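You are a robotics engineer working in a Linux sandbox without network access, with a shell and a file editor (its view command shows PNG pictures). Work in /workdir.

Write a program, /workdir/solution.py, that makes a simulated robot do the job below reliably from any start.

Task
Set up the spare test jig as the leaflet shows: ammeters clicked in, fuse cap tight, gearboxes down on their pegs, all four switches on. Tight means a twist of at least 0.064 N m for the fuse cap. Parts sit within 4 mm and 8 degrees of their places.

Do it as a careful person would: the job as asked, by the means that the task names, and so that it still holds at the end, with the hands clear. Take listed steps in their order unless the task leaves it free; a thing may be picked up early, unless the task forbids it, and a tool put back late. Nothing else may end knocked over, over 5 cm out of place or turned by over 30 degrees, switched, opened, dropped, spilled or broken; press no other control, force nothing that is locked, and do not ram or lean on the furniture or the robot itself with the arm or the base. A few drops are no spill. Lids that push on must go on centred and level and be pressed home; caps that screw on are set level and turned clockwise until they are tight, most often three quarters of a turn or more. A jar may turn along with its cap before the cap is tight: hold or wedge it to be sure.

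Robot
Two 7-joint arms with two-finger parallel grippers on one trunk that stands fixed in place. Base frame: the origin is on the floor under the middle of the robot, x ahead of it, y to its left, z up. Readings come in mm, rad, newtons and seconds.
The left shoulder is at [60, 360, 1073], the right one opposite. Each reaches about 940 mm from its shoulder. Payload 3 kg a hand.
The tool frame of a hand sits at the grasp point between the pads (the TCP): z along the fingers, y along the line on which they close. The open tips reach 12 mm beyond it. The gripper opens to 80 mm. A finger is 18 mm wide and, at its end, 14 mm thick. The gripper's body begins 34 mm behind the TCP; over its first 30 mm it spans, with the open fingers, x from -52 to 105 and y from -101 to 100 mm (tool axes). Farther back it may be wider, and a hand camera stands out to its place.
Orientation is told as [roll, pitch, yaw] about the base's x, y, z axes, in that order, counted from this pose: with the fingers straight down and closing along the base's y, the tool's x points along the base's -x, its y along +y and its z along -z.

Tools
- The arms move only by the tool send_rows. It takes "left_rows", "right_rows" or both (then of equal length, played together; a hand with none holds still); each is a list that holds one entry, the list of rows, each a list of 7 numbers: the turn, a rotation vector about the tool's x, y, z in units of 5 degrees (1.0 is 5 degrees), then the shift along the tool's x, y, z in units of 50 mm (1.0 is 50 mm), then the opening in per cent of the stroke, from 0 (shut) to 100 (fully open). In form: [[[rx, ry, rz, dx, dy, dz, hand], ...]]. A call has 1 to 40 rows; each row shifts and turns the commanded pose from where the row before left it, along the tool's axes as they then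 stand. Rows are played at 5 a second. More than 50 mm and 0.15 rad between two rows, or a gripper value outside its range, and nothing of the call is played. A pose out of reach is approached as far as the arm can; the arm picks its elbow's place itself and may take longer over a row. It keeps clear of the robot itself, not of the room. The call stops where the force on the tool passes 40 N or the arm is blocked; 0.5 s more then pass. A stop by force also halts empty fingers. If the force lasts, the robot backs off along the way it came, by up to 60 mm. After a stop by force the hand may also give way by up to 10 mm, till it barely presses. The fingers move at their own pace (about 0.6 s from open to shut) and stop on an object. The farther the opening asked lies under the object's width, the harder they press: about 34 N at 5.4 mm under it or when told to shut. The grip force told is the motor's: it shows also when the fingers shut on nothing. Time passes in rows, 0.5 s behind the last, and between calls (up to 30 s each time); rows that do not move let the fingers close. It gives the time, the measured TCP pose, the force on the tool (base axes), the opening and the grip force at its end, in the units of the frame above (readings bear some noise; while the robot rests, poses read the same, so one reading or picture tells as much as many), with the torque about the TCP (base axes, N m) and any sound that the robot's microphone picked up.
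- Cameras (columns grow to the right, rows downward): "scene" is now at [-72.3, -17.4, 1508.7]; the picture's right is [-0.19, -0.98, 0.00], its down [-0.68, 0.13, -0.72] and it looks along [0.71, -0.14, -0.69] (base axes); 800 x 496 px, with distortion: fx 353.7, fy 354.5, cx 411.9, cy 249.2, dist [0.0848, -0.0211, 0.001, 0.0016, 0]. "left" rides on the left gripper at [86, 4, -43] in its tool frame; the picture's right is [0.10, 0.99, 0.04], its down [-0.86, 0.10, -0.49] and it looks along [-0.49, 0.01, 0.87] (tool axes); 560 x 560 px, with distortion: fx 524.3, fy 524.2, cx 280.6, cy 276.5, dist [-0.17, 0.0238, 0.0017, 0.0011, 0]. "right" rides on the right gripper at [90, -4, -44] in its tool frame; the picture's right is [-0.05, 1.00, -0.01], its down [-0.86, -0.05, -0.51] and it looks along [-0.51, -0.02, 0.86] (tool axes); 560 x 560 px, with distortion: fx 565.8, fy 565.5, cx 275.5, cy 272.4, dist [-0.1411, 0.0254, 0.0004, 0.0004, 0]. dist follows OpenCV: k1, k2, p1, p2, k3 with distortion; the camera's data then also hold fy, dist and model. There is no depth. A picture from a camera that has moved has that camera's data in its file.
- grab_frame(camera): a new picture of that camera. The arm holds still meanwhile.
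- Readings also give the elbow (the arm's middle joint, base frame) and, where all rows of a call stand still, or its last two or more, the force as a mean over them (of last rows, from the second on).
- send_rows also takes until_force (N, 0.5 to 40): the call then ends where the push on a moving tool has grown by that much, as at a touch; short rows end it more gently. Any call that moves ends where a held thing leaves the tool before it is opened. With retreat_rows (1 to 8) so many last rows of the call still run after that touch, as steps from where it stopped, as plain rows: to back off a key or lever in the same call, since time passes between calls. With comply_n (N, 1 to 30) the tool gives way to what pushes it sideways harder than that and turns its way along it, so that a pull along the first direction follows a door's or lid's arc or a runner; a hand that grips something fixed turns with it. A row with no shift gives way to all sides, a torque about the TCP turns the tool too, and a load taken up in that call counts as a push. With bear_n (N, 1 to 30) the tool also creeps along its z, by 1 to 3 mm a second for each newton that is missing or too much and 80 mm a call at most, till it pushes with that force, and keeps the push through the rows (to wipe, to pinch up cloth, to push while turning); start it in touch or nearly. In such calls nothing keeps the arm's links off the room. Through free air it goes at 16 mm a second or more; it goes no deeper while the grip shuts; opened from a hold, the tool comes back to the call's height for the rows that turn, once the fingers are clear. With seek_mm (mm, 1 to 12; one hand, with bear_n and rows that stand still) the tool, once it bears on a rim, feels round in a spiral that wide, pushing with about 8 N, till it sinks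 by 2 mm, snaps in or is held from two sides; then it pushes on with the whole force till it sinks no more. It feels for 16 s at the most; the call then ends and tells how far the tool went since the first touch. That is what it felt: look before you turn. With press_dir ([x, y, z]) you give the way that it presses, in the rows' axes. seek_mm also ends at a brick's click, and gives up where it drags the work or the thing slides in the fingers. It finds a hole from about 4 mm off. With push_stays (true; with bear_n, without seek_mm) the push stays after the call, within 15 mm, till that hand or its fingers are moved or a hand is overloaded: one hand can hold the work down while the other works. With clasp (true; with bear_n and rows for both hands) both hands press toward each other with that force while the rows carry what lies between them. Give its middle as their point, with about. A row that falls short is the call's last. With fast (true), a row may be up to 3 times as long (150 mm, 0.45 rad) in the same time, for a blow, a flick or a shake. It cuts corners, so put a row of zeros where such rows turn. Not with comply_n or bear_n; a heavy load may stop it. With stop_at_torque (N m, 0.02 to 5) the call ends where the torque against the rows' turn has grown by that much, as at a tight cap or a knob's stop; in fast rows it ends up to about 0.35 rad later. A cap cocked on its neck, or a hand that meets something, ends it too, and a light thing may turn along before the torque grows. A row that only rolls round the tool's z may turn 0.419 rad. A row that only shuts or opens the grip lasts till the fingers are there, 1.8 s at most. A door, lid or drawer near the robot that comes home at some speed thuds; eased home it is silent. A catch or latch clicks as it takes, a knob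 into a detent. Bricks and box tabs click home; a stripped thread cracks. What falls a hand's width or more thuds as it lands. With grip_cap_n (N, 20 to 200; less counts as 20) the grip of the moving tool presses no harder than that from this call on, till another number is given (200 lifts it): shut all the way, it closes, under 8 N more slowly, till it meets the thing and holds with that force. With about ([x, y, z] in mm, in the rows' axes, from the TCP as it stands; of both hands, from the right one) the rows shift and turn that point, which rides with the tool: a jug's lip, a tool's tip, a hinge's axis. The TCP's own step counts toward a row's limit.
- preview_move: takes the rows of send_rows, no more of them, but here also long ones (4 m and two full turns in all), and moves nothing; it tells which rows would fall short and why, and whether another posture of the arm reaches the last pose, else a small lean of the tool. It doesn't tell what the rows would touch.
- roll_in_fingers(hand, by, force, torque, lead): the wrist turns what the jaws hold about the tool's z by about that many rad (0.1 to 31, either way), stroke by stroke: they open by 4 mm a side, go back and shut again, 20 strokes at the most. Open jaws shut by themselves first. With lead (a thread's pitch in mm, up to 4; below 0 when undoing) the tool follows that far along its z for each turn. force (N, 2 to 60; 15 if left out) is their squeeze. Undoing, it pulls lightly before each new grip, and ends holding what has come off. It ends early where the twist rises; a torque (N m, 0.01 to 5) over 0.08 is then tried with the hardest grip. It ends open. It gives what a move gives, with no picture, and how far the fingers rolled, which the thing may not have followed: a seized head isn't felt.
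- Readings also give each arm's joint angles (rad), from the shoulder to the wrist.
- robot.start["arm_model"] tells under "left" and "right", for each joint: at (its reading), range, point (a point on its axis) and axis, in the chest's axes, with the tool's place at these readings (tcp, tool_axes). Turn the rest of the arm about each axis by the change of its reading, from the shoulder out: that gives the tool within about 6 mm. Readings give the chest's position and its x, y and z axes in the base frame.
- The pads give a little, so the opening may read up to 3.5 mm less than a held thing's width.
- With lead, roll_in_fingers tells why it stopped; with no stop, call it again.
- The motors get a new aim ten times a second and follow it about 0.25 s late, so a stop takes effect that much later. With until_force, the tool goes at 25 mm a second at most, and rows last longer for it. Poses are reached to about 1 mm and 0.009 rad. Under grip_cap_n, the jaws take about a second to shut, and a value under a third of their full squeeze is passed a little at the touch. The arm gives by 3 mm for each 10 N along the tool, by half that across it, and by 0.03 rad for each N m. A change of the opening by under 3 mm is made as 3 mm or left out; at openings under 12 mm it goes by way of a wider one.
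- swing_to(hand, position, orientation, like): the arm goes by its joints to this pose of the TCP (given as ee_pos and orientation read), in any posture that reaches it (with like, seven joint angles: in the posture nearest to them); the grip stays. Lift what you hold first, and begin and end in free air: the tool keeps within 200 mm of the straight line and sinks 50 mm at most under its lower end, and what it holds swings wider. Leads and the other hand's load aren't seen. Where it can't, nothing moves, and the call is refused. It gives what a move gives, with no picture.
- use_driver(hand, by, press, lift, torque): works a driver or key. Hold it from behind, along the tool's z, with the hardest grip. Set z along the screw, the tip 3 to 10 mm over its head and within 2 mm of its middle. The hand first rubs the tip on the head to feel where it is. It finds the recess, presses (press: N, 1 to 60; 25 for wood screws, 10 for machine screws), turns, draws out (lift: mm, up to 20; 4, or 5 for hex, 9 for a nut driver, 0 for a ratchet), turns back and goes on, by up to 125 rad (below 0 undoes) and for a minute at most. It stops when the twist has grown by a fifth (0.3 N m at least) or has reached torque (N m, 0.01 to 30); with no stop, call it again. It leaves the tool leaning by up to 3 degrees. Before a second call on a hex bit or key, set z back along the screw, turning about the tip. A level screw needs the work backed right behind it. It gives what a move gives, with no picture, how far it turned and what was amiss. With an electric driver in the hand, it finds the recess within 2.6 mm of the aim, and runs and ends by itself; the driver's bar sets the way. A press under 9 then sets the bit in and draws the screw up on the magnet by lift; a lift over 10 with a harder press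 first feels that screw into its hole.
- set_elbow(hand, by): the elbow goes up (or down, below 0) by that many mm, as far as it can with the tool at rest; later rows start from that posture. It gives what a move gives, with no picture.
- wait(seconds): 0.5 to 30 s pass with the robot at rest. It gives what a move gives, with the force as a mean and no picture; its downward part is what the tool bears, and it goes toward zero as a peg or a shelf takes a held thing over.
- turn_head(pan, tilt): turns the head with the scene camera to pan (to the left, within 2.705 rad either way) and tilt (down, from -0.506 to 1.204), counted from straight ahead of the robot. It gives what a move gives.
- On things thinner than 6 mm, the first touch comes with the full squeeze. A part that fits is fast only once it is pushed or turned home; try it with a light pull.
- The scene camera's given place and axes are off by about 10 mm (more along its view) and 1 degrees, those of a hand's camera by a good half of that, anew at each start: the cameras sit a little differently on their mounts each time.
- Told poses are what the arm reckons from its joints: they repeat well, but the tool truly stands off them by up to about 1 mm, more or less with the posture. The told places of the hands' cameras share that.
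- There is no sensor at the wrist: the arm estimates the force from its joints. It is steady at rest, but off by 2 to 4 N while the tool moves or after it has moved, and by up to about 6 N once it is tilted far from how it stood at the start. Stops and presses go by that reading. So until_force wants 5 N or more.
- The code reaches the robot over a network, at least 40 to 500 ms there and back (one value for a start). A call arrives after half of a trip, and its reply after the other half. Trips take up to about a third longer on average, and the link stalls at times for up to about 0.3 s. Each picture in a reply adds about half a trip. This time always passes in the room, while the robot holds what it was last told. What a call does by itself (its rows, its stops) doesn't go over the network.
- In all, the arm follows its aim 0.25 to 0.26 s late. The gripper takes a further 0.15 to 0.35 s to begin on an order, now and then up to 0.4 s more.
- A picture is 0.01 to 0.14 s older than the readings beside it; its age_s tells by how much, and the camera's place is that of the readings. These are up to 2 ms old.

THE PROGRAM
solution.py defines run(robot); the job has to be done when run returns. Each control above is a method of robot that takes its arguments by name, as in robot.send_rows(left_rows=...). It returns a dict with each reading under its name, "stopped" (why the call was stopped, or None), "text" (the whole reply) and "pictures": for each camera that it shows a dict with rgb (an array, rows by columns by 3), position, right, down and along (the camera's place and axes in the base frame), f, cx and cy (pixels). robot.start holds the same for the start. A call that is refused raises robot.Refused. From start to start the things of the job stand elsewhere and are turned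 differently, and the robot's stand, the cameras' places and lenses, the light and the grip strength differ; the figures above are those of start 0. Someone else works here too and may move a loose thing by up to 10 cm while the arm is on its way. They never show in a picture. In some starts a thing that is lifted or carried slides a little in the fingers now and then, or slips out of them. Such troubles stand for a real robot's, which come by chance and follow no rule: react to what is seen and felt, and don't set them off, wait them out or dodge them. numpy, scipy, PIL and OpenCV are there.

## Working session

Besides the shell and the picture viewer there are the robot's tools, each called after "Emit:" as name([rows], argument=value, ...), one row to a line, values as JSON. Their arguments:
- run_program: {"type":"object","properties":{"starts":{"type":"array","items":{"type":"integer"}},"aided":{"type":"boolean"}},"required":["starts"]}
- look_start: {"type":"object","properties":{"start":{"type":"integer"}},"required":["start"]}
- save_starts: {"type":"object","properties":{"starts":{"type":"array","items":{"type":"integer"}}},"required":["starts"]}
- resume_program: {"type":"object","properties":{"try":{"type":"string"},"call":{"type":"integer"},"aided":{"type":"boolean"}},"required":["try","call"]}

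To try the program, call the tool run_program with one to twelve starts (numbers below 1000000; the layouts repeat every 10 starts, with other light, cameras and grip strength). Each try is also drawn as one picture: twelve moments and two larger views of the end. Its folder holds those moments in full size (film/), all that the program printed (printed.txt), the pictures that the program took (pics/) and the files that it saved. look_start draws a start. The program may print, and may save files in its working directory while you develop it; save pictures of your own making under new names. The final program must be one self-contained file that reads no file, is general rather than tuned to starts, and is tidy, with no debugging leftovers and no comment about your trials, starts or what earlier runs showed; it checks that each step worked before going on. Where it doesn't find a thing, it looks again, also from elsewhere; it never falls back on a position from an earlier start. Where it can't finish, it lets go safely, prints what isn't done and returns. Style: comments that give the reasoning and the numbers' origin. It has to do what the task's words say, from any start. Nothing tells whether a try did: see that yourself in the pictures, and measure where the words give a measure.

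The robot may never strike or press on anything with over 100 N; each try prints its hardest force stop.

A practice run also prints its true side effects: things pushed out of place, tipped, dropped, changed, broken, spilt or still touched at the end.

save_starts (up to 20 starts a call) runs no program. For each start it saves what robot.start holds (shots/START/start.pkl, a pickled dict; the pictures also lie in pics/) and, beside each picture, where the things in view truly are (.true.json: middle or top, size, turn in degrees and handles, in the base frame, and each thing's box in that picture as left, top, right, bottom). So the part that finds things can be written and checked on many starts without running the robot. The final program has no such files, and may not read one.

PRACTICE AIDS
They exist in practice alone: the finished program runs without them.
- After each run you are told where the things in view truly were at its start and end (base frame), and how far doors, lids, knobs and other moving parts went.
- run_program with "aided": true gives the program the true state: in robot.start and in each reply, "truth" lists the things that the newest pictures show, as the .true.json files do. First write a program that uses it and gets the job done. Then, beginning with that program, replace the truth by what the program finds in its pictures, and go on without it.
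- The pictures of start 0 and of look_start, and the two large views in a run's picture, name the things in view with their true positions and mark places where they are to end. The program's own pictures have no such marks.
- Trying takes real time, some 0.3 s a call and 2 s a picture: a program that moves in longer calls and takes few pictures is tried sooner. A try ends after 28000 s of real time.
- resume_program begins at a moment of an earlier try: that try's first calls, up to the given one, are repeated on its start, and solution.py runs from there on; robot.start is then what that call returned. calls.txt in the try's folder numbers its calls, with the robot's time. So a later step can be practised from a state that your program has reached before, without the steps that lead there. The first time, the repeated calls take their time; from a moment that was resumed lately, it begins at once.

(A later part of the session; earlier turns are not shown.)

Emit:
run_program(starts=[160,161,162,163,164,165,166,167,168,169])

```text
start 160: the program ran to its end; ended at 1236 s after 693 calls; force stops 0; side effects: none; picture: runs/039_start160/film.png
truly, at the start (base frame, mm): yellow gearbox middle [750.0, 218.0, 781.0], turned -119.0 degrees; yellow gearbox middle [774.0, 51.0, 775.0], turned 77.0 degrees; yellow gearbox middle [897.0, 95.0, 781.0], turned -100.0 degrees; yellow gearbox middle [872.0, 258.0, 775.0], turned 30.0 degrees; plug-in ammeter middle [699.0, -716.0, 750.0], turned 81.0 degrees; plug-in ammeter middle [564.0, -665.0, 750.0], turned -173.0 degrees; plug-in ammeter middle [692.0, -411.0, 753.0], turned -100.0 degrees; plug-in ammeter middle [494.0, -526.0, 750.0], turned -23.0 degrees; fuse cap middle [675.0, -472.0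, 752.0], turned 13.0 degrees; spare jig first switch middle [652.0, 11.0, 799.0], turned to -0.0 degrees (shut 0.0, open 32.0); spare jig second switch middle [630.0, -85.0, 799.0], turned to -0.0 degrees (shut 0.0, open 32.0); spare jig third switch middle [608.0, -182.0, 799.0], turned to -0.0 degrees (shut 0.0, open 32.0); spare jig fourth switch middle [585.0, -278.0, 799.0], turned to -0.0 degrees (shut 0.0, open 32.0); gearbox holder middle [804.0, 146.0, 743.0], turned -119.0 degrees; meter holder middle [669.0, -545.0, 751.0], turned -102.0 degrees
truly, at the end (base frame, mm): yellow gearbox middle [750.0, -27.0, 844.0], turned -103.0 degrees; yellow gearbox middle [685.0, -316.0, 844.0], turned -103.0 degrees; yellow gearbox middle [727.0, -123.0, 844.0], turned -104.0 degrees; yellow gearbox middle [705.0, -219.0, 844.0], turned -103.0 degrees; plug-in ammeter middle [827.0, -143.0, 820.0], turned -103.0 degrees; plug-in ammeter middle [782.0, -336.0, 820.0], turned -103.0 degrees; plug-in ammeter middle [849.0, -47.0, 820.0], turned -103.0 degrees; plug-in ammeter middle [805.0, -239.0, 820.0], turned -103.0 degrees; fuse cap middle [578.0, -372.0, 803.0], turned -16.0 degrees
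truly, parts that move: spare jig first switch turns from 0 (shut) to 32 (open) degrees: -0 at the start, -0 to 32 on the way, 32 at the end; spare jig second switch turns from 0 (shut) to 32 (open) degrees: -0 at the start, -0 to 32 on the way, 32 at the end; spare jig third switch turns from 0 (shut) to 32 (open) degrees: -0 at the start, -0 to 32 on the way, 32 at the end; spare jig fourth switch turns from 0 (shut) to 32 (open) degrees: -0 at the start, -0 to 32 on the way, 32 at the end
Trying again: the ammeter has slid too far for this handover.
Trying again: the ammeter has slid too far in the fingers.
Trying again: the gearbox isn't where it was.

start 161: the program ran to its end; ended at 1135 s after 642 calls; force stops 0; side effects: none; picture: runs/039_start161/film.png
truly, at the start (base frame, mm): yellow gearbox middle [820.0, 284.0, 775.0], turned -102.0 degrees; yellow gearbox middle [694.0, 300.0, 778.0], turned 90.0 degrees; yellow gearbox middle [917.0, 215.0, 775.0], turned 174.0 degrees; yellow gearbox middle [925.0, 484.0, 775.0], turned 165.0 degrees; plug-in ammeter middle [900.0, -372.0, 753.0], turned -170.0 degrees; plug-in ammeter middle [729.0, -195.0, 749.0], turned 86.0 degrees; plug-in ammeter middle [789.0, -304.0, 765.0], turned 105.0 degrees; plug-in ammeter middle [547.0, -241.0, 749.0], turned 151.0 degrees; fuse cap middle [656.0, -194.0, 745.0], turned 57.0 degrees; spare jig second switch middle [625.0, 141.0, 800.0], turned to -0.0 degrees (shut 0.0, open 32.0); spare jig first switch middle [635.0, 242.0, 800.0], turned to -0.0 degrees (shut 0.0, open 32.0); spare jig third switch middle [615.0, 40.0, 800.0], turned to -0.0 degrees (shut 0.0, open 32.0); spare jig fourth switch middle [605.0, -60.0, 800.0],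 turned to -0.0 degrees (shut 0.0, open 32.0); meter holder middle [740.0, -354.0, 750.0], turned -75.0 degrees
truly, at the end (base frame, mm): yellow gearbox middle [710.0, -85.0, 846.0], turned -97.0 degrees; yellow gearbox middle [730.0, 116.0, 846.0], turned -96.0 degrees; yellow gearbox middle [741.0, 216.0, 846.0], turned -96.0 degrees; yellow gearbox middle [721.0, 16.0, 846.0], turned -96.0 degrees; plug-in ammeter middle [823.0, 7.0, 821.0], turned -95.0 degrees; plug-in ammeter middle [813.0, -93.0, 821.0], turned -96.0 degrees; plug-in ammeter middle [833.0, 108.0, 821.0], turned -96.0 degrees; plug-in ammeter middle [843.0, 209.0, 821.0], turned -96.0 degrees; fuse cap middle [610.0, -157.0, 803.0], turned -75.0 degrees
truly, parts that move: spare jig second switch turns from 0 (shut) to 32 (open) degrees: -0 at the start, -0 to 32 on the way, 32 at the end; spare jig first switch turns from 0 (shut) to 32 (open) degrees: -0 at the start, -0 to 32 on the way, 32 at the end; spare jig third switch turns from 0 (shut) to 32 (open) degrees: -0 at the start, -0 to 32 on the way, 32 at the end; spare jig fourth switch turns from 0 (shut) to 32 (open) degrees: -0 at the start, -0 to 32 on the way, 32 at the end

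start 162: the program ran to its end; ended at 1250 s after 616 calls; force stops 0; side effects: none; picture: runs/039_start162/film.png
truly, at the start (base frame, mm): yellow gearbox middle [714.0, 625.0, 781.0], turned 126.0 degrees; yellow gearbox middle [773.0, 427.0, 788.0], turned 15.0 degrees; yellow gearbox middle [916.0, 399.0, 781.0], turned -5.0 degrees; yellow gearbox middle [913.0, 602.0, 781.0], turned -133.0 degrees; plug-in ammeter middle [666.0, -154.0, 779.0], turned 135.0 degrees; plug-in ammeter middle [526.0, -235.0, 755.0], turned -112.0 degrees; plug-in ammeter middle [680.0, -105.0, 758.0], turned -167.0 degrees; plug-in ammeter middle [774.0, -353.0, 758.0], turned 87.0 degrees; fuse cap middle [547.0, -77.0, 751.0], turned 89.0 degrees; spare jig second switch middle [610.0, 229.0, 807.0], turned to -0.0 degrees (shut 0.0, open 32.0); spare jig first switch middle [620.0, 333.0, 807.0], turned to -0.0 degrees (shut 0.0, open 32.0); spare jig third switch middle [600.0, 124.0, 807.0], turned to -0.0 degrees (shut 0.0, open 32.0); meter holder middle [697.0, -228.0, 756.0], turned -96.0 degrees; gearbox holder middle [758.0, 468.0, 747.0], turned -100.0 degrees
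truly, at the end (base frame, mm): yellow gearbox middle [729.0, 307.0, 855.0], turned -96.0 degrees; yellow gearbox middle [708.0, 98.0, 855.0], turned -95.0 degrees; yellow gearbox middle [719.0, 202.0, 855.0], turned -95.0 degrees; yellow gearbox middle [698.0, -7.0, 855.0], turned -96.0 degrees; plug-in ammeter middle [836.0, 299.0, 829.0], turned -95.0 degrees; plug-in ammeter middle [826.0, 195.0, 829.0], turned -95.0 degrees; plug-in ammeter middle [805.0, -15.0, 829.0], turned -97.0 degrees; plug-in ammeter middle [815.0, 90.0, 829.0], turned -95.0 degrees; fuse cap middle [595.0, -81.0, 811.0], turned -64.0 degrees
truly, parts that move: spare jig second switch turns from 0 (shut) to 32 (open) degrees: -0 at the start, -0 to 32 on the way, 32 at the end; spare jig first switch turns from 0 (shut) to 32 (open) degrees: -0 at the start, -0 to 32 on the way, 32 at the end; spare jig third switch turns from 0 (shut) to 32 (open) degrees: -0 at the start, -0 to 32 on the way, 32 at the end; spare jig fourth switch turns from 0 (shut) to 32 (open) degrees: -0 at the start, -0 to 32 on the way, 32 at the end
Trying again: no way to get at the ammeter.
Trying again: no way to get at the ammeter.
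Trying again: the fuse cap isn't where it was.

start 163: the program ran to its end; ended at 1368 s after 653 calls; force stops 0; side effects: none; picture: runs/039_start163/film.png
truly, at the start (base frame, mm): yellow gearbox middle [733.0, 372.0, 784.0], turned 86.0 degrees; yellow gearbox middle [622.0, 433.0, 784.0], turned 25.0 degrees; yellow gearbox middle [907.0, 488.0, 779.0], turned 117.0 degrees; yellow gearbox middle [856.0, 264.0, 778.0], turned -171.0 degrees; plug-in ammeter middle [706.0, -317.0, 765.0], turned 92.0 degrees; plug-in ammeter middle [849.0, -99.0, 751.0], turned 172.0 degrees; plug-in ammeter middle [871.0, -20.0, 762.0], turned 86.0 degrees; plug-in ammeter middle [826.0, -226.0, 757.0], turned 151.0 degrees; fuse cap middle [585.0, -442.0, 747.0], turned 62.0 degrees; spare jig fourth switch middle [565.0, -54.0, 804.0], turned to -0.0 degrees (shut 0.0, open 32.0); spare jig third switch middle [572.0, 53.0, 804.0], turned to -0.0 degrees (shut 0.0, open 32.0); spare jig first switch middle [587.0, 265.0, 804.0], turned to -0.0 degrees (shut 0.0, open 32.0); spare jig second switch middle [579.0, 159.0, 804.0], turned to -0.0 degrees (shut 0.0, open 32.0); meter holder middle [731.0, -306.0, 752.0], turned -88.0 degrees; gearbox holder middle [724.0, 417.0, 743.0], turned -94.0 degrees
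truly, at the end (base frame, mm): yellow gearbox middle [697.0, 242.0, 852.0], turned -94.0 degrees; yellow gearbox middle [690.0, 136.0, 852.0], turned -94.0 degrees; yellow gearbox middle [684.0, 29.0, 852.0], turned -95.0 degrees; yellow gearbox middle [676.0, -76.0, 852.0], turned -95.0 degrees; plug-in ammeter middle [806.0, 237.0, 826.0], turned -94.0 degrees; plug-in ammeter middle [792.0, 25.0, 826.0], turned -94.0 degrees; plug-in ammeter middle [784.0, -82.0, 826.0], turned -94.0 degrees; plug-in ammeter middle [799.0, 131.0, 826.0], turned -94.0 degrees; fuse cap middle [573.0, -155.0, 808.0], turned 15.0 degrees
truly, parts that move: spare jig fourth switch turns from 0 (shut) to 32 (open) degrees: -0 at the start, -0 to 32 on the way, 32 at the end; spare jig third switch turns from 0 (shut) to 32 (open) degrees: -0 at the start, -0 to 32 on the way, 32 at the end; spare jig first switch turns from 0 (shut) to 32 (open) degrees: -0 at the start, -0 to 32 on the way, 32 at the end; spare jig second switch turns from 0 (shut) to 32 (open) degrees: -0 at the start, -0 to 32 on the way, 32 at the end

start 164: the program ran to its end; ended at 1104 s after 624 calls; force stops 0; side effects: none; picture: runs/039_start164/film.png
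truly, at the start (base frame, mm): yellow gearbox middle [566.0, 461.0, 774.0], turned 83.0 degrees; yellow gearbox middle [578.0, 290.0, 780.0], turned -80.0 degrees; yellow gearbox middle [879.0, 330.0, 774.0], turned 145.0 degrees; yellow gearbox middle [613.0, 243.0, 778.0], turned -82.0 degrees; plug-in ammeter middle [847.0, -249.0, 756.0], turned 150.0 degrees; plug-in ammeter middle [738.0, -483.0, 750.0], turned 97.0 degrees; plug-in ammeter middle [596.0, -323.0, 747.0], turned -63.0 degrees; plug-in ammeter middle [866.0, -466.0, 753.0], turned -100.0 degrees; fuse cap middle [760.0, -382.0, 749.0], turned -16.0 degrees; spare jig first switch middle [553.0, 182.0, 801.0], turned to -0.0 degrees (shut 0.0, open 32.0); spare jig second switch middle [565.0, 75.0, 801.0], turned to -0.0 degrees (shut 0.0, open 32.0); spare jig fourth switch middle [591.0, -140.0, 801.0], turned to -0.0 degrees (shut 0.0, open 32.0); spare jig third switch middle [578.0, -32.0, 801.0], turned to -0.0 degrees (shut 0.0, open 32.0); gearbox holder middle [662.0, 349.0, 738.0], turned -80.0 degrees; meter holder middle [788.0, -364.0, 748.0], turned -95.0 degrees
truly, at the end (base frame, mm): yellow gearbox middle [681.0, 73.0, 850.0], turned -84.0 degrees; yellow gearbox middle [692.0, -35.0, 850.0], turned -84.0 degrees; yellow gearbox middle [706.0, -143.0, 850.0], turned -83.0 degrees; yellow gearbox middle [668.0, 179.0, 850.0], turned -83.0 degrees; plug-in ammeter middle [814.0, -126.0, 823.0], turned -83.0 degrees; plug-in ammeter middle [789.0, 88.0, 823.0], turned -83.0 degrees; plug-in ammeter middle [776.0, 195.0, 823.0], turned -83.0 degrees; plug-in ammeter middle [802.0, -19.0, 823.0], turned -83.0 degrees; fuse cap middle [618.0, -239.0, 804.0], turned -94.0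 degrees
truly, parts that move: spare jig first switch turns from 0 (shut) to 32 (open) degrees: -0 at the start, -0 to 32 on the way, 32 at the end; spare jig second switch turns from 0 (shut) to 32 (open) degrees: -0 at the start, -0 to 32 on the way, 32 at the end; spare jig fourth switch turns from 0 (shut) to 32 (open) degrees: -0 at the start, -0 to 32 on the way, 32 at the end; spare jig third switch turns from 0 (shut) to 32 (open) degrees: -0 at the start, -0 to 32 on the way, 32 at the end

start 165: the program ran to its end; ended at 1589 s after 886 calls; force stops 0; side effects: none; picture: runs/039_start165/film.png
truly, at the start (base frame, mm): yellow gearbox middle [694.0, 229.0, 784.0], turned 8.0 degrees; yellow gearbox middle [640.0, 66.0, 784.0], turned 29.0 degrees; yellow gearbox middle [888.0, -63.0, 784.0], turned 115.0 degrees; yellow gearbox middle [844.0, 248.0, 784.0], turned 56.0 degrees; plug-in ammeter middle [832.0, -568.0, 764.0], turned -120.0 degrees; plug-in ammeter middle [762.0, -717.0, 764.0], turned 148.0 degrees; plug-in ammeter middle [814.0, -664.0, 764.0], turned 172.0 degrees; plug-in ammeter middle [655.0, -681.0, 768.0], turned 90.0 degrees; fuse cap middle [501.0, -585.0, 757.0], turned 7.0 degrees; spare jig first switch middle [620.0, -52.0, 807.0], turned to -0.0 degrees (shut 0.0, open 32.0); spare jig second switch middle [600.0, -142.0, 807.0], turned to -0.0 degrees (shut 0.0, open 32.0); spare jig fourth switch middle [559.0, -324.0, 807.0], turned to -0.0 degrees (shut 0.0, open 32.0); meter holder middle [685.0, -606.0, 762.0], turned -97.0 degrees
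truly, at the end (base frame, mm): yellow gearbox middle [714.0, -87.0, 850.0], turned -104.0 degrees; yellow gearbox middle [652.0, -358.0, 850.0], turned -103.0 degrees; yellow gearbox middle [672.0, -268.0, 850.0], turned -103.0 degrees; yellow gearbox middle [692.0, -177.0, 850.0], turned -103.0 degrees; plug-in ammeter middle [786.0, -196.0, 827.0], turned -103.0 degrees; plug-in ammeter middle [806.0, -105.0, 827.0], turned -104.0 degrees; plug-in ammeter middle [765.0, -287.0, 827.0], turned -103.0 degrees; plug-in ammeter middle [744.0, -378.0, 827.0], turned -103.0 degrees; fuse cap middle [552.0, -412.0, 811.0], turned -153.0 degrees; left leg middle [373.0, 820.0, 792.0], turned -19.0 degrees; spare jig fourth switch middle [565.0, -325.0, 807.0], turned to 32.0 degrees (shut 0.0, open 32.0)
truly, parts that move: spare jig first switch turns from 0 (shut) to 32 (open) degrees: -0 at the start, -0 to 32 on the way, 32 at the end; spare jig second switch turns from 0 (shut) to 32 (open) degrees: -0 at the start, -0 to 32 on the way, 32 at the end; spare jig fourth switch turns from 0 (shut) to 32 (open) degrees: -0 at the start, -0 to 32 on the way, 32 at the end; spare jig third switch turns from 0 (shut) to 32 (open) degrees: -0 at the start, -0 to 32 on the way, 32 at the end
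Trying again: the ammeter isn't where it was.

start 166: the program ran to its end; ended at 1388 s after 740 calls; force stops 0; side effects: none; picture: runs/039_start166/film.png
truly, at the start (base frame, mm): yellow gearbox middle [750.0, 416.0, 778.0], turned -8.0 degrees; yellow gearbox middle [663.0, 369.0, 771.0], turned 138.0 degrees; yellow gearbox middle [918.0, 421.0, 771.0], turned -101.0 degrees; yellow gearbox middle [710.0, 634.0, 771.0], turned 178.0 degrees; plug-in ammeter middle [788.0, -398.0, 747.0], turned -2.0 degrees; plug-in ammeter middle [641.0, -349.0, 747.0], turned 176.0 degrees; plug-in ammeter middle [930.0, -328.0, 751.0], turned -150.0 degrees; plug-in ammeter middle [664.0, -417.0, 747.0], turned 46.0 degrees; fuse cap middle [917.0, -252.0, 744.0], turned -2.0 degrees; spare jig first switch middle [622.0, 281.0, 794.0], turned to -0.0 degrees (shut 0.0, open 32.0); spare jig second switch middle [627.0, 188.0, 794.0], turned to -0.0 degrees (shut 0.0, open 32.0); meter holder middle [784.0, -277.0, 748.0], turned -77.0 degrees; spare jig third switch middle [632.0, 95.0, 794.0], turned to -0.0 degrees (shut 0.0, open 32.0); gearbox holder middle [725.0, 469.0, 742.0], turned -85.0 degrees
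truly, at the end (base frame, mm): yellow gearbox middle [722.0, 272.0, 837.0], turned -88.0 degrees; yellow gearbox middle [732.0, 86.0, 837.0], turned -88.0 degrees; yellow gearbox middle [735.0, -7.0, 837.0], turned -88.0 degrees; yellow gearbox middle [727.0, 180.0, 837.0], turned -87.0 degrees; plug-in ammeter middle [821.0, 187.0, 814.0], turned -87.0 degrees; plug-in ammeter middle [826.0, 93.0, 814.0], turned -87.0 degrees; plug-in ammeter middle [830.0, 0.0, 814.0], turned -87.0 degrees; plug-in ammeter middle [816.0, 280.0, 814.0], turned -87.0 degrees; fuse cap middle [654.0, -85.0, 797.0], turned -12.0 degrees
truly, parts that move: spare jig first switch turns from 0 (shut) to 32 (open) degrees: -0 at the start, -0 to 32 on the way, 32 at the end; spare jig second switch turns from 0 (shut) to 32 (open) degrees: -0 at the start, -0 to 32 on the way, 32 at the end; spare jig third switch turns from 0 (shut) to 32 (open) degrees: -0 at the start, -0 to 32 on the way, 32 at the end; spare jig fourth switch turns from 0 (shut) to 32 (open) degrees: -0 at the start, -0 to 32 on the way, 32 at the end
Trying again: it isn't clear how the fuse cap sits in the fingers.
Trying again: it isn't clear how the fuse cap sits in the fingers.
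Trying again: it isn't clear how the fuse cap sits in the fingers.
Trying again: it isn't clear how the fuse cap sits in the fingers.
Trying again: it isn't clear how the fuse cap sits in the fingers.
Trying again: the gearbox slipped out of the fingers.

start 167: the program ran to its end; ended at 1287 s after 719 calls; force stops 0; side effects: none; picture: runs/039_start167/film.png
truly, at the start (base frame, mm): yellow gearbox middle [743.0, 420.0, 771.0], turned 6.0 degrees; yellow gearbox middle [580.0, 202.0, 771.0], turned 29.0 degrees; yellow gearbox middle [925.0, 320.0, 777.0], turned 75.0 degrees; yellow gearbox middle [856.0, 67.0, 771.0], turned -6.0 degrees; plug-in ammeter middle [595.0, -556.0, 749.0], turned 126.0 degrees; plug-in ammeter middle [716.0, -551.0, 751.0], turned 24.0 degrees; plug-in ammeter middle [674.0, -312.0, 749.0], turned -108.0 degrees; plug-in ammeter middle [788.0, -377.0, 750.0], turned 38.0 degrees; fuse cap middle [915.0, -432.0, 742.0], turned 45.0 degrees; spare jig first switch middle [589.0, 109.0, 796.0], turned to -0.0 degrees (shut 0.0, open 32.0); spare jig fourth switch middle [558.0, -192.0, 796.0], turned to -0.0 degrees (shut 0.0, open 32.0); spare jig second switch middle [579.0, 8.0, 796.0], turned to -0.0 degrees (shut 0.0, open 32.0); spare jig third switch middle [568.0, -92.0, 796.0], turned to -0.0 degrees (shut 0.0, open 32.0)
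truly, at the end (base frame, mm): yellow gearbox middle [682.0, -18.0, 842.0], turned -96.0 degrees; yellow gearbox middle [694.0, 84.0, 842.0], turned -96.0 degrees; yellow gearbox middle [673.0, -117.0, 842.0], turned -95.0 degrees; yellow gearbox middle [661.0, -218.0, 842.0], turned -96.0 degrees; plug-in ammeter middle [796.0, 75.0, 817.0], turned -95.0 degrees; plug-in ammeter middle [775.0, -125.0, 817.0], turned -96.0 degrees; plug-in ammeter middle [764.0, -225.0, 817.0], turned -96.0 degrees; plug-in ammeter middle [785.0, -25.0, 817.0], turned -97.0 degrees; fuse cap middle [563.0, -288.0, 799.0], turned -137.0 degrees
truly, parts that move: spare jig first switch turns from 0 (shut) to 32 (open) degrees: -0 at the start, -0 to 32 on the way, 32 at the end; spare jig fourth switch turns from 0 (shut) to 32 (open) degrees: -0 at the start, -0 to 32 on the way, 32 at the end; spare jig second switch turns from 0 (shut) to 32 (open) degrees: -0 at the start, -0 to 32 on the way, 32 at the end; spare jig third switch turns from 0 (shut) to 32 (open) degrees: -0 at the start, -0 to 32 on the way, 32 at the end
Trying again: the ammeter slipped out of the fingers.
Trying again: the ammeter has slid too far for this handover.

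start 168: the program ran to its end; ended at 1241 s after 673 calls; force stops 0; side effects: none; picture: runs/039_start168/film.png
truly, at the start (base frame, mm): yellow gearbox middle [790.0, 478.0, 786.0], turned -85.0 degrees; yellow gearbox middle [700.0, 333.0, 786.0], turned 105.0 degrees; yellow gearbox middle [922.0, 461.0, 786.0], turned 18.0 degrees; yellow gearbox middle [940.0, 250.0, 786.0], turned -101.0 degrees; plug-in ammeter middle [678.0, -466.0, 759.0], turned 76.0 degrees; plug-in ammeter middle [664.0, -316.0, 777.0], turned -173.0 degrees; plug-in ammeter middle [791.0, -399.0, 765.0], turned 129.0 degrees; plug-in ammeter middle [876.0, -295.0, 763.0], turned 121.0 degrees; fuse cap middle [626.0, -444.0, 764.0], turned -115.0 degrees; spare jig second switch middle [660.0, 131.0, 813.0], turned to -0.0 degrees (shut 0.0, open 32.0); spare jig first switch middle [682.0, 237.0, 813.0], turned to -0.0 degrees (shut 0.0, open 32.0); spare jig third switch middle [638.0, 25.0, 813.0], turned to -0.0 degrees (shut 0.0, open 32.0); spare jig fourth switch middle [616.0, -81.0, 813.0], turned to -0.0 degrees (shut 0.0, open 32.0); meter holder middle [705.0, -338.0, 760.0], turned -103.0 degrees
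truly, at the end (base frame, mm): yellow gearbox middle [746.0, -13.0, 862.0], turned -102.0 degrees; yellow gearbox middle [768.0, 93.0, 862.0], turned -102.0 degrees; yellow gearbox middle [725.0, -120.0, 862.0], turned -102.0 degrees; yellow gearbox middle [790.0, 199.0, 862.0], turned -102.0 degrees; plug-in ammeter middle [899.0, 179.0, 836.0], turned -102.0 degrees; plug-in ammeter middle [833.0, -139.0, 836.0], turned -102.0 degrees; plug-in ammeter middle [877.0, 73.0, 836.0], turned -102.0 degrees; plug-in ammeter middle [855.0, -33.0, 836.0], turned -102.0 degrees; fuse cap middle [610.0, -183.0, 817.0], turned -122.0 degrees
truly, parts that move: spare jig second switch turns from 0 (shut) to 32 (open) degrees: -0 at the start, -0 to 32 on the way, 32 at the end; spare jig first switch turns from 0 (shut) to 32 (open) degrees: -0 at the start, -0 to 32 on the way, 32 at the end; spare jig third switch turns from 0 (shut) to 32 (open) degrees: -0 at the start, -0 to 32 on the way, 32 at the end; spare jig fourth switch turns from 0 (shut) to 32 (open) degrees: -0 at the start, -0 to 32 on the way, 32 at the end
Trying again: the fuse cap isn't where it was.
Trying again: the fuse cap has slid too far in the fingers.

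start 169: the program ran to its end; ended at 1184 s after 665 calls; force stops 0; side effects: none; picture: runs/039_start169/film.png
truly, at the start (base frame, mm): yellow gearbox middle [821.0, 204.0, 789.0], turned 80.0 degrees; yellow gearbox middle [653.0, 339.0, 788.0], turned -171.0 degrees; yellow gearbox middle [728.0, 445.0, 788.0], turned -92.0 degrees; yellow gearbox middle [861.0, 420.0, 788.0], turned 74.0 degrees; plug-in ammeter middle [665.0, -537.0, 766.0], turned 103.0 degrees; plug-in ammeter middle [898.0, -471.0, 761.0], turned -178.0 degrees; plug-in ammeter middle [544.0, -494.0, 761.0], turned 76.0 degrees; plug-in ammeter middle [909.0, -377.0, 761.0], turned -4.0 degrees; fuse cap middle [835.0, -296.0, 757.0], turned 67.0 degrees; spare jig second switch middle [614.0, 73.0, 814.0], turned to -0.0 degrees (shut 0.0, open 32.0); spare jig first switch middle [638.0, 175.0, 814.0], turned to -0.0 degrees (shut 0.0, open 32.0); spare jig third switch middle [591.0, -30.0, 814.0], turned to -0.0 degrees (shut 0.0, open 32.0); spare jig fourth switch middle [567.0, -133.0, 814.0], turned to -0.0 degrees (shut 0.0, open 32.0)
truly, at the end (base frame, mm): yellow gearbox middle [673.0, -173.0, 861.0], turned -102.0 degrees; yellow gearbox middle [743.0, 136.0, 861.0], turned -103.0 degrees; yellow gearbox middle [719.0, 33.0, 861.0], turned -103.0 degrees; yellow gearbox middle [695.0, -70.0, 861.0], turned -102.0 degrees; plug-in ammeter middle [824.0, 11.0, 835.0], turned -103.0 degrees; plug-in ammeter middle [777.0, -194.0, 835.0], turned -103.0 degrees; plug-in ammeter middle [848.0, 114.0, 835.0], turned -102.0 degrees; plug-in ammeter middle [800.0, -91.0, 835.0], turned -103.0 degrees; fuse cap middle [559.0, -233.0, 817.0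], turned -170.0 degrees
truly, parts that move: spare jig second switch turns from 0 (shut) to 32 (open) degrees: -0 at the start, -0 to 32 on the way, 32 at the end; spare jig first switch turns from 0 (shut) to 32 (open) degrees: -0 at the start, -0 to 32 on the way, 32 at the end; spare jig third switch turns from 0 (shut) to 32 (open) degrees: -0 at the start, -0 to 32 on the way, 32 at the end; spare jig fourth switch turns from 0 (shut) to 32 (open) degrees: -0 at the start, -0 to 32 on the way, 32 at the end
Trying again: the ammeter slipped out of the fingers.
```

```bash
cd /workdir; python - <<'E'
import cv2, numpy as np
for s in range(160,170):
    L=[l.split() for l in open(f'runs/039_start{s}/calls.txt')]
    seq=''.join({'swing_to':'s','grab_frame':'G','send_rows':'r'}.get(l[3],'?') for l in L)
    import re
    print(s,'long row blocks',[(m.start(),len(m.group())) for m in re.finditer('r{25,}',seq)],'long look blocks',[(m.start(),m.group().count('G')) for m in re.finditer('[sG]{30,}',seq)])
ims=[]
for s in range(160,170):
    im=cv2.imread(f'runs/039_start{s}/film.png')[600:1000,0:640][60:300,130:530].copy(); cv2.putText(im,str(s),(5,22),0,0.7,(0,0,255),2); ims.append(im)
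ims+= [np.zeros_like(ims[0])]*2
cv2.imwrite('pics/m.png',np.vstack([np.hstack(ims[i:i+3]) for i in (0,3,6,9)]))
E
cmp solution.py dev/final_039.py && cmp solution.py runs/039_start169/solution.py && echo same
```

```text
160 long row blocks [(362, 66)] long look blocks [(0, 23)]
161 long row blocks [(305, 68)] long look blocks [(0, 23)]
162 long row blocks [(314, 67)] long look blocks [(0, 27)]
163 long row blocks [(321, 60)] long look blocks [(0, 23)]
164 long row blocks [(278, 74)] long look blocks [(0, 26)]
165 long row blocks [(371, 84)] long look blocks [(0, 23)]
166 long row blocks [(327, 80)] long look blocks [(0, 23), (541, 26)]
167 long row blocks [(373, 76)] long look blocks [(0, 23), (119, 22)]
168 long row blocks [(334, 71)] long look blocks [(0, 23)]
169 long row blocks [(354, 88)] long look blocks [(0, 23), (103, 22)]
same
```

View /workdir/pics/m.png

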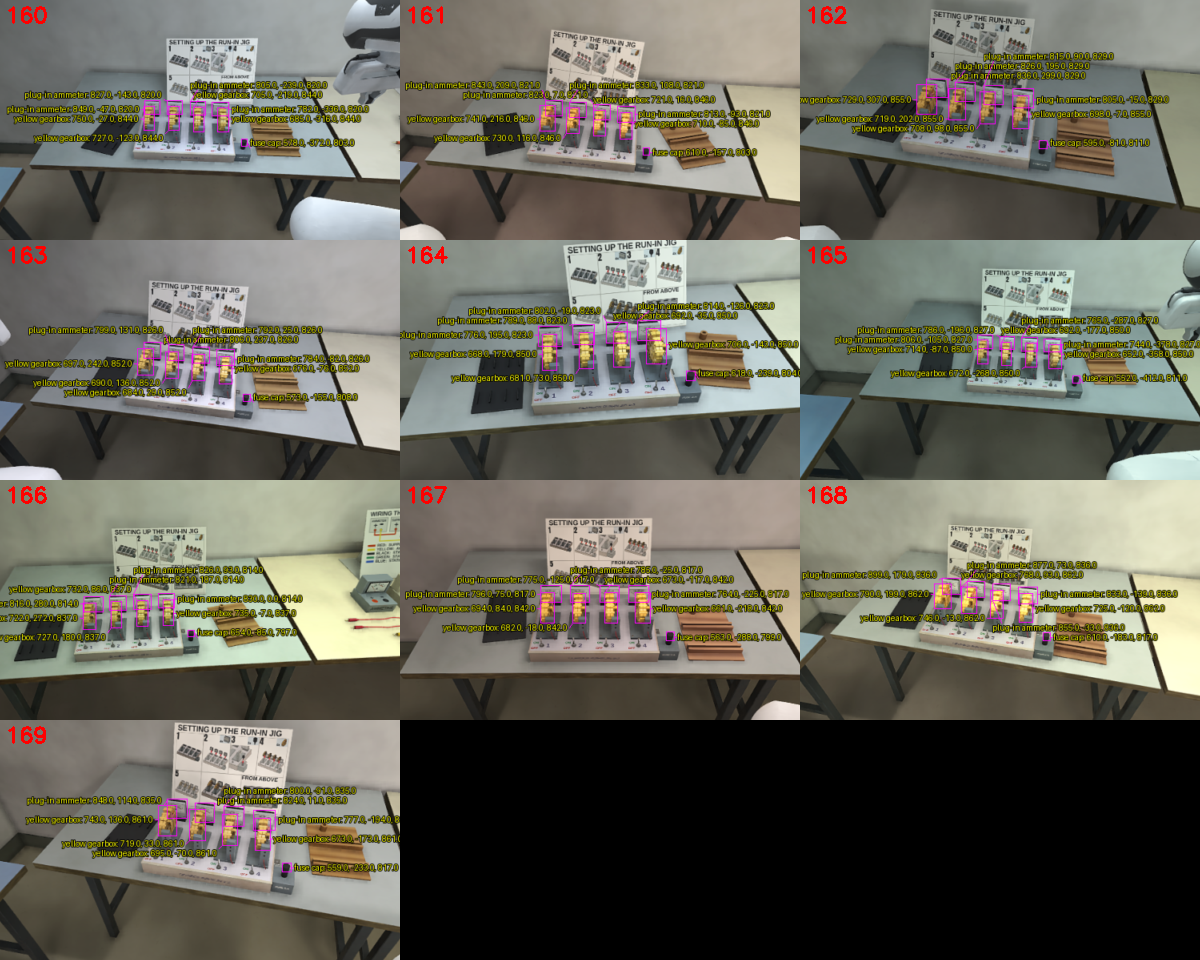

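```bash
cd /workdir && cmp solution.py runs/039_start160/solution.py && cmp solution.py runs/039_start169/solution.py && echo "delivered = tested" && python -c "import ast;ast.parse(open('solution.py').read())" && grep -n -E "^(import|from) |print\(" solution.py; cat runs/039_start16?/printed.txt | sort | uniq -c | sort -rn; python - <<'E'
import re
L=[l.split() for l in open('runs/039_start165/calls.txt')]
seq=''.join({'swing_to':'s','grab_frame':'G','send_rows':'r'}.get(l[3],'?') for l in L)
print(seq[455:])
E
```

```text
delivered = tested
12:from contextlib import suppress
13:from copy import copy
14:from functools import cached_property, partial
16:import cv2
17:import numpy as np
18:from numpy.linalg import norm
19:from scipy.optimize import least_squares
20:from scipy.sparse.csgraph import dijkstra
21:from scipy.spatial import ConvexHull
22:from scipy.spatial.transform import Rotation
2488:            print(f"Trying again: {setback}.")
2652:        print(f"Giving up: {setback}. Not done: {', '.join(name for name, _ in steps)}.")
      5 Trying again: it isn't clear how the fuse cap sits in the fingers.
      2 Trying again: the fuse cap isn't where it was.
      2 Trying again: the ammeter slipped out of the fingers.
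      2 Trying again: the ammeter has slid too far for this handover.
      2 Trying again: no way to get at the ammeter.
      1 Trying again: the gearbox slipped out of the fingers.
      1 Trying again: the gearbox isn't where it was.
      1 Trying again: the fuse cap has slid too far in the fingers.
      1 Trying again: the ammeter isn't where it was.
      1 Trying again: the ammeter has slid too far in the fingers.
sGsGsGssGsGrssGrrrrrrrsssGsGGrrrrrGGrrGGssGsGrsGrrrrsssGsGGrrrrrGGrrGGsssGsGrsGrrrrrrrsssGsGGrrrssGsGrsGrrrrrssssGsGGrrrrrGGrrGGssGsGrsGrrrrrrrsssGssGGrrrssGsGrsGrrrrrrssGsGGrrrssGsGrsGrrrrrsssGssGGrrrssGsGrsGrrrrrrssGsGGrrrssGsGrsGrrrrrrrssGsGGrrrssGsGrsGrrrrrssGsGGrrrssGsGrsGrrrrrrssGsGGrrrssGsGrsGrrrrssGsGGrrrssGsGrssGrrrrrrrsssrsGGrrrrrssssGsGGrrrrrGGrrGGssssGsGsGsGssGsGsGsGrssrrrrrsGrsssrrrrrrrsssGrsssrrrrrrsssGrsrrrrrsGs
```

View /workdir/runs/039_start165/film.png

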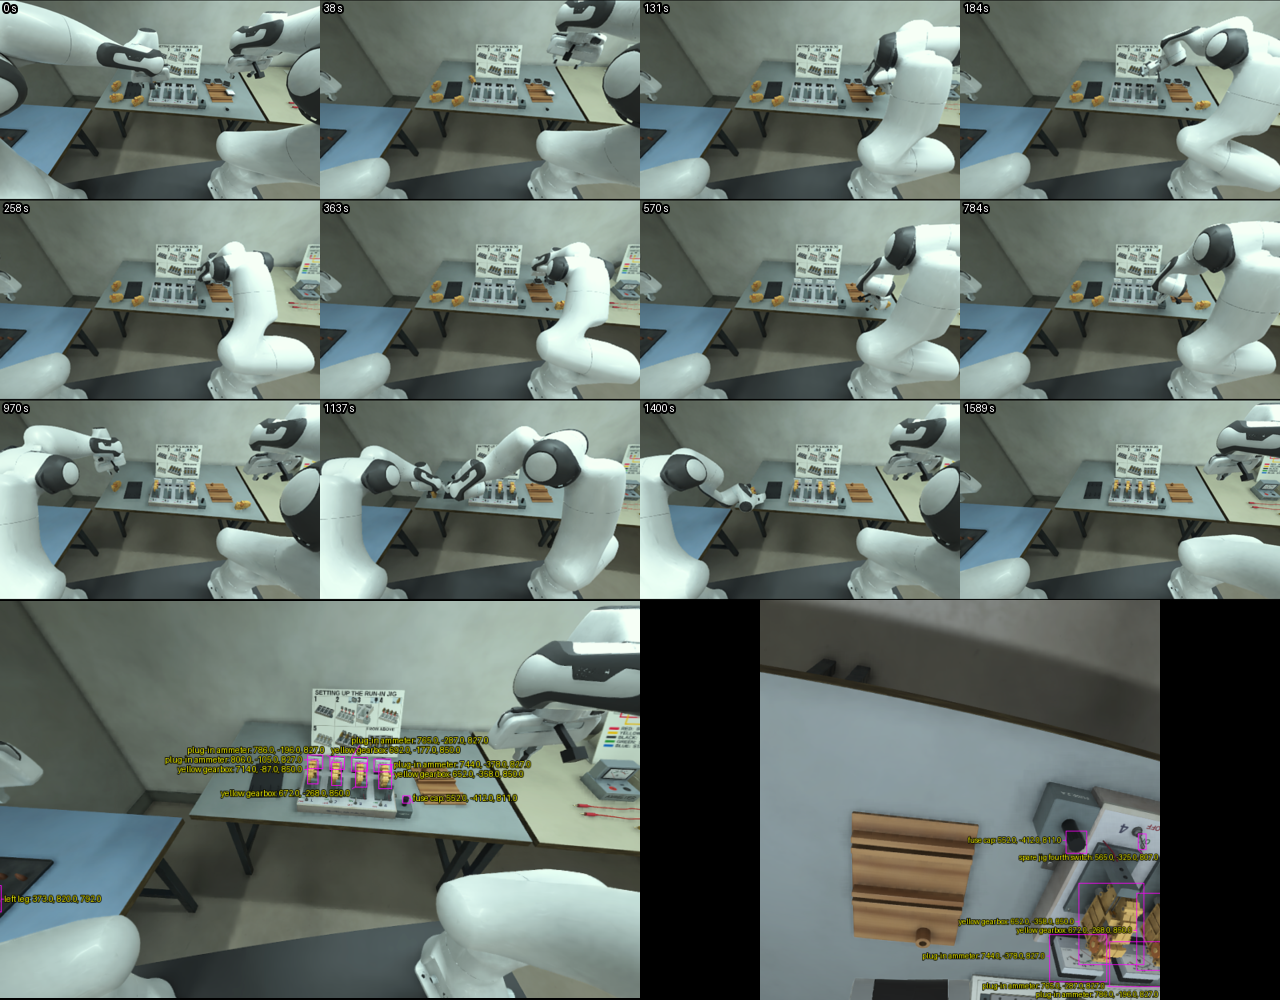

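```bash
cd /workdir && cmp solution.py dev/final_039.py && echo identical && python -m py_compile solution.py && wc -l solution.py && grep -nE "open\(|imwrite|imread|np\.load|np\.save|pickle|truth|\.true" solution.py | head; grep -niE "start [0-9]+|run [0-9]+|trial|debug|earlier run" solution.py | head; sed -n 1,60p solution.py
```

```text
identical
2654 solution.py
"""Set up the run-in jig in the leaflet's order: ammeters, fuse cap, gearboxes, switches.

The hand cameras survey the bench. The jig's edges give its place, its size and the cameras' own
errors, and each part is found by fitting its shape to several pictures. A part is picked up (slid
into the open first where no grasp fits), passed from hand to hand till it is held the right way up,
measured in the fingers by the other hand's camera, and lowered into its seat by feel. Each step is
checked by sight, force or sound; after a setback the next one is chosen from what is seen then.

Lengths are in mm, forces in N and angles in degrees, but joint angles and rotation vectors in rad.
"""

from contextlib import suppress
from copy import copy
from functools import cached_property, partial

import cv2
import numpy as np
from numpy.linalg import norm
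from scipy.optimize import least_squares
from scipy.sparse.csgraph import dijkstra
from scipy.spatial import ConvexHull
from scipy.spatial.transform import Rotation


class Setback(Exception):
    """A step didn't work; the caller looks again and tries anew."""


TROUBLES = (Setback, ValueError)  # a fit or a choice that has nothing to go on raises the latter


# ---------------------------------------------------------------------------
# Geometry. A pose is a 4 x 4 matrix in mm; most helpers also take stacks.
# ---------------------------------------------------------------------------

EX, EY, EZ = np.eye(3)


def unit(v):
    v = np.asarray(v, float)
    return v / np.maximum(norm(v, axis=-1, keepdims=True), 1e-9)


def angle_between(a, b):
    return np.degrees(np.arccos(np.clip((unit(a) * unit(b)).sum(-1), -1, 1)))


def pose(R=np.eye(3), p=(0, 0, 0)):
    R, p = np.asarray(R, float), np.asarray(p, float)
    T = np.zeros(np.broadcast_shapes(R.shape[:-2], p.shape[:-1]) + (4, 4))
    T[..., :3, :3], T[..., :3, 3], T[..., 3, 3] = R, p, 1
    return T


def shift(p):
    return pose(p=p)


def rotation(vector):
    vector = np.array(vector, float)
```

```bash
cd /workdir && ls src && wc -l src/* && cat build.sh && ls -d tries/* runs/* 2>/dev/null | tail -14; ls; cat dev/f.sh; cat dev/rv.py | head -60
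```

```text
00_head.py
10_geometry.py
20_arm.py
30_vision.py
40_models.py
45_jig.py
46_finding.py
47_kinds.py
50_hand.py
60_cell.py
70_moving.py
80_seating.py
85_finishing.py
90_main.py
    31 src/00_head.py
   194 src/10_geometry.py
   129 src/20_arm.py
   251 src/30_vision.py
    86 src/40_models.py
   132 src/45_jig.py
   249 src/46_finding.py
   248 src/47_kinds.py
   397 src/50_hand.py
   231 src/60_cell.py
   424 src/70_moving.py
   151 src/80_seating.py
   115 src/85_finishing.py
    54 src/90_main.py
  2692 total
#!/bin/bash
# ./build.sh [extra.py]: dev build.  ./build.sh final: strips the #DEV lines.
cd /workdir
cat src/[0-9]*.py dev/devlib.py > dev/sol.py
if [ "$1" = final ]; then cat src/[0-9]*.py | grep -v '#DEV$' | sed -e :a -e '/^\n*$/{$d;N;ba' -e '}' > solution.py; else cat dev/sol.py "$@" > solution.py; fi
python -m py_compile solution.py; rm -rf __pycache__
runs/038_start147
runs/038_start148
runs/038_start150
runs/038_start153
runs/039_start160
runs/039_start161
runs/039_start162
runs/039_start163
runs/039_start164
runs/039_start165
runs/039_start166
runs/039_start167
runs/039_start168
runs/039_start169
__pycache__
build.sh
dev
pics
runs
shots
solution.py
src
start0
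summ.py
f () 
{ 
    awk -v a=$2 -v b=$3 '$1>=a && $1<=b' runs/$1/log.txt | grep -v -E "CHECKPOINT|PRINT" | sed 's/the force on the tool changed by as much as was asked; the commanded pose now//' | cut -c1-${4:-170}
}
from data import *
import sys,os,warnings; warnings.simplefilter('ignore')
class R: pass
def at(run,call):
    cps=sorted(int(os.path.basename(f)[2:-4]) for f in glob.glob(f'/workdir/runs/{run}/cp*.pkl'))
    r=R(); r.start={}; return restore(r,run,max(c for c in cps if c<=call),live=False)
def vw(run,cell,call):
    g=[int(l.split()[0]) for l in open(f'/workdir/runs/{run}/calls.txt') if 'grab_frame' in l]
    fs=sorted(glob.glob(f'/workdir/runs/{run}/pics/*.png'),key=lambda f:int(os.path.basename(f).split('_')[0]))[3:]
    f=fs[g.index(call)]; h=[h for h in cell.hands if h.name in os.path.basename(f)][0]; p=loadpic(f)
    return View(p,h.camera,finger_boxes(40).grown(6).at(told_pose(p)@inverse(h.told_mount)))
```

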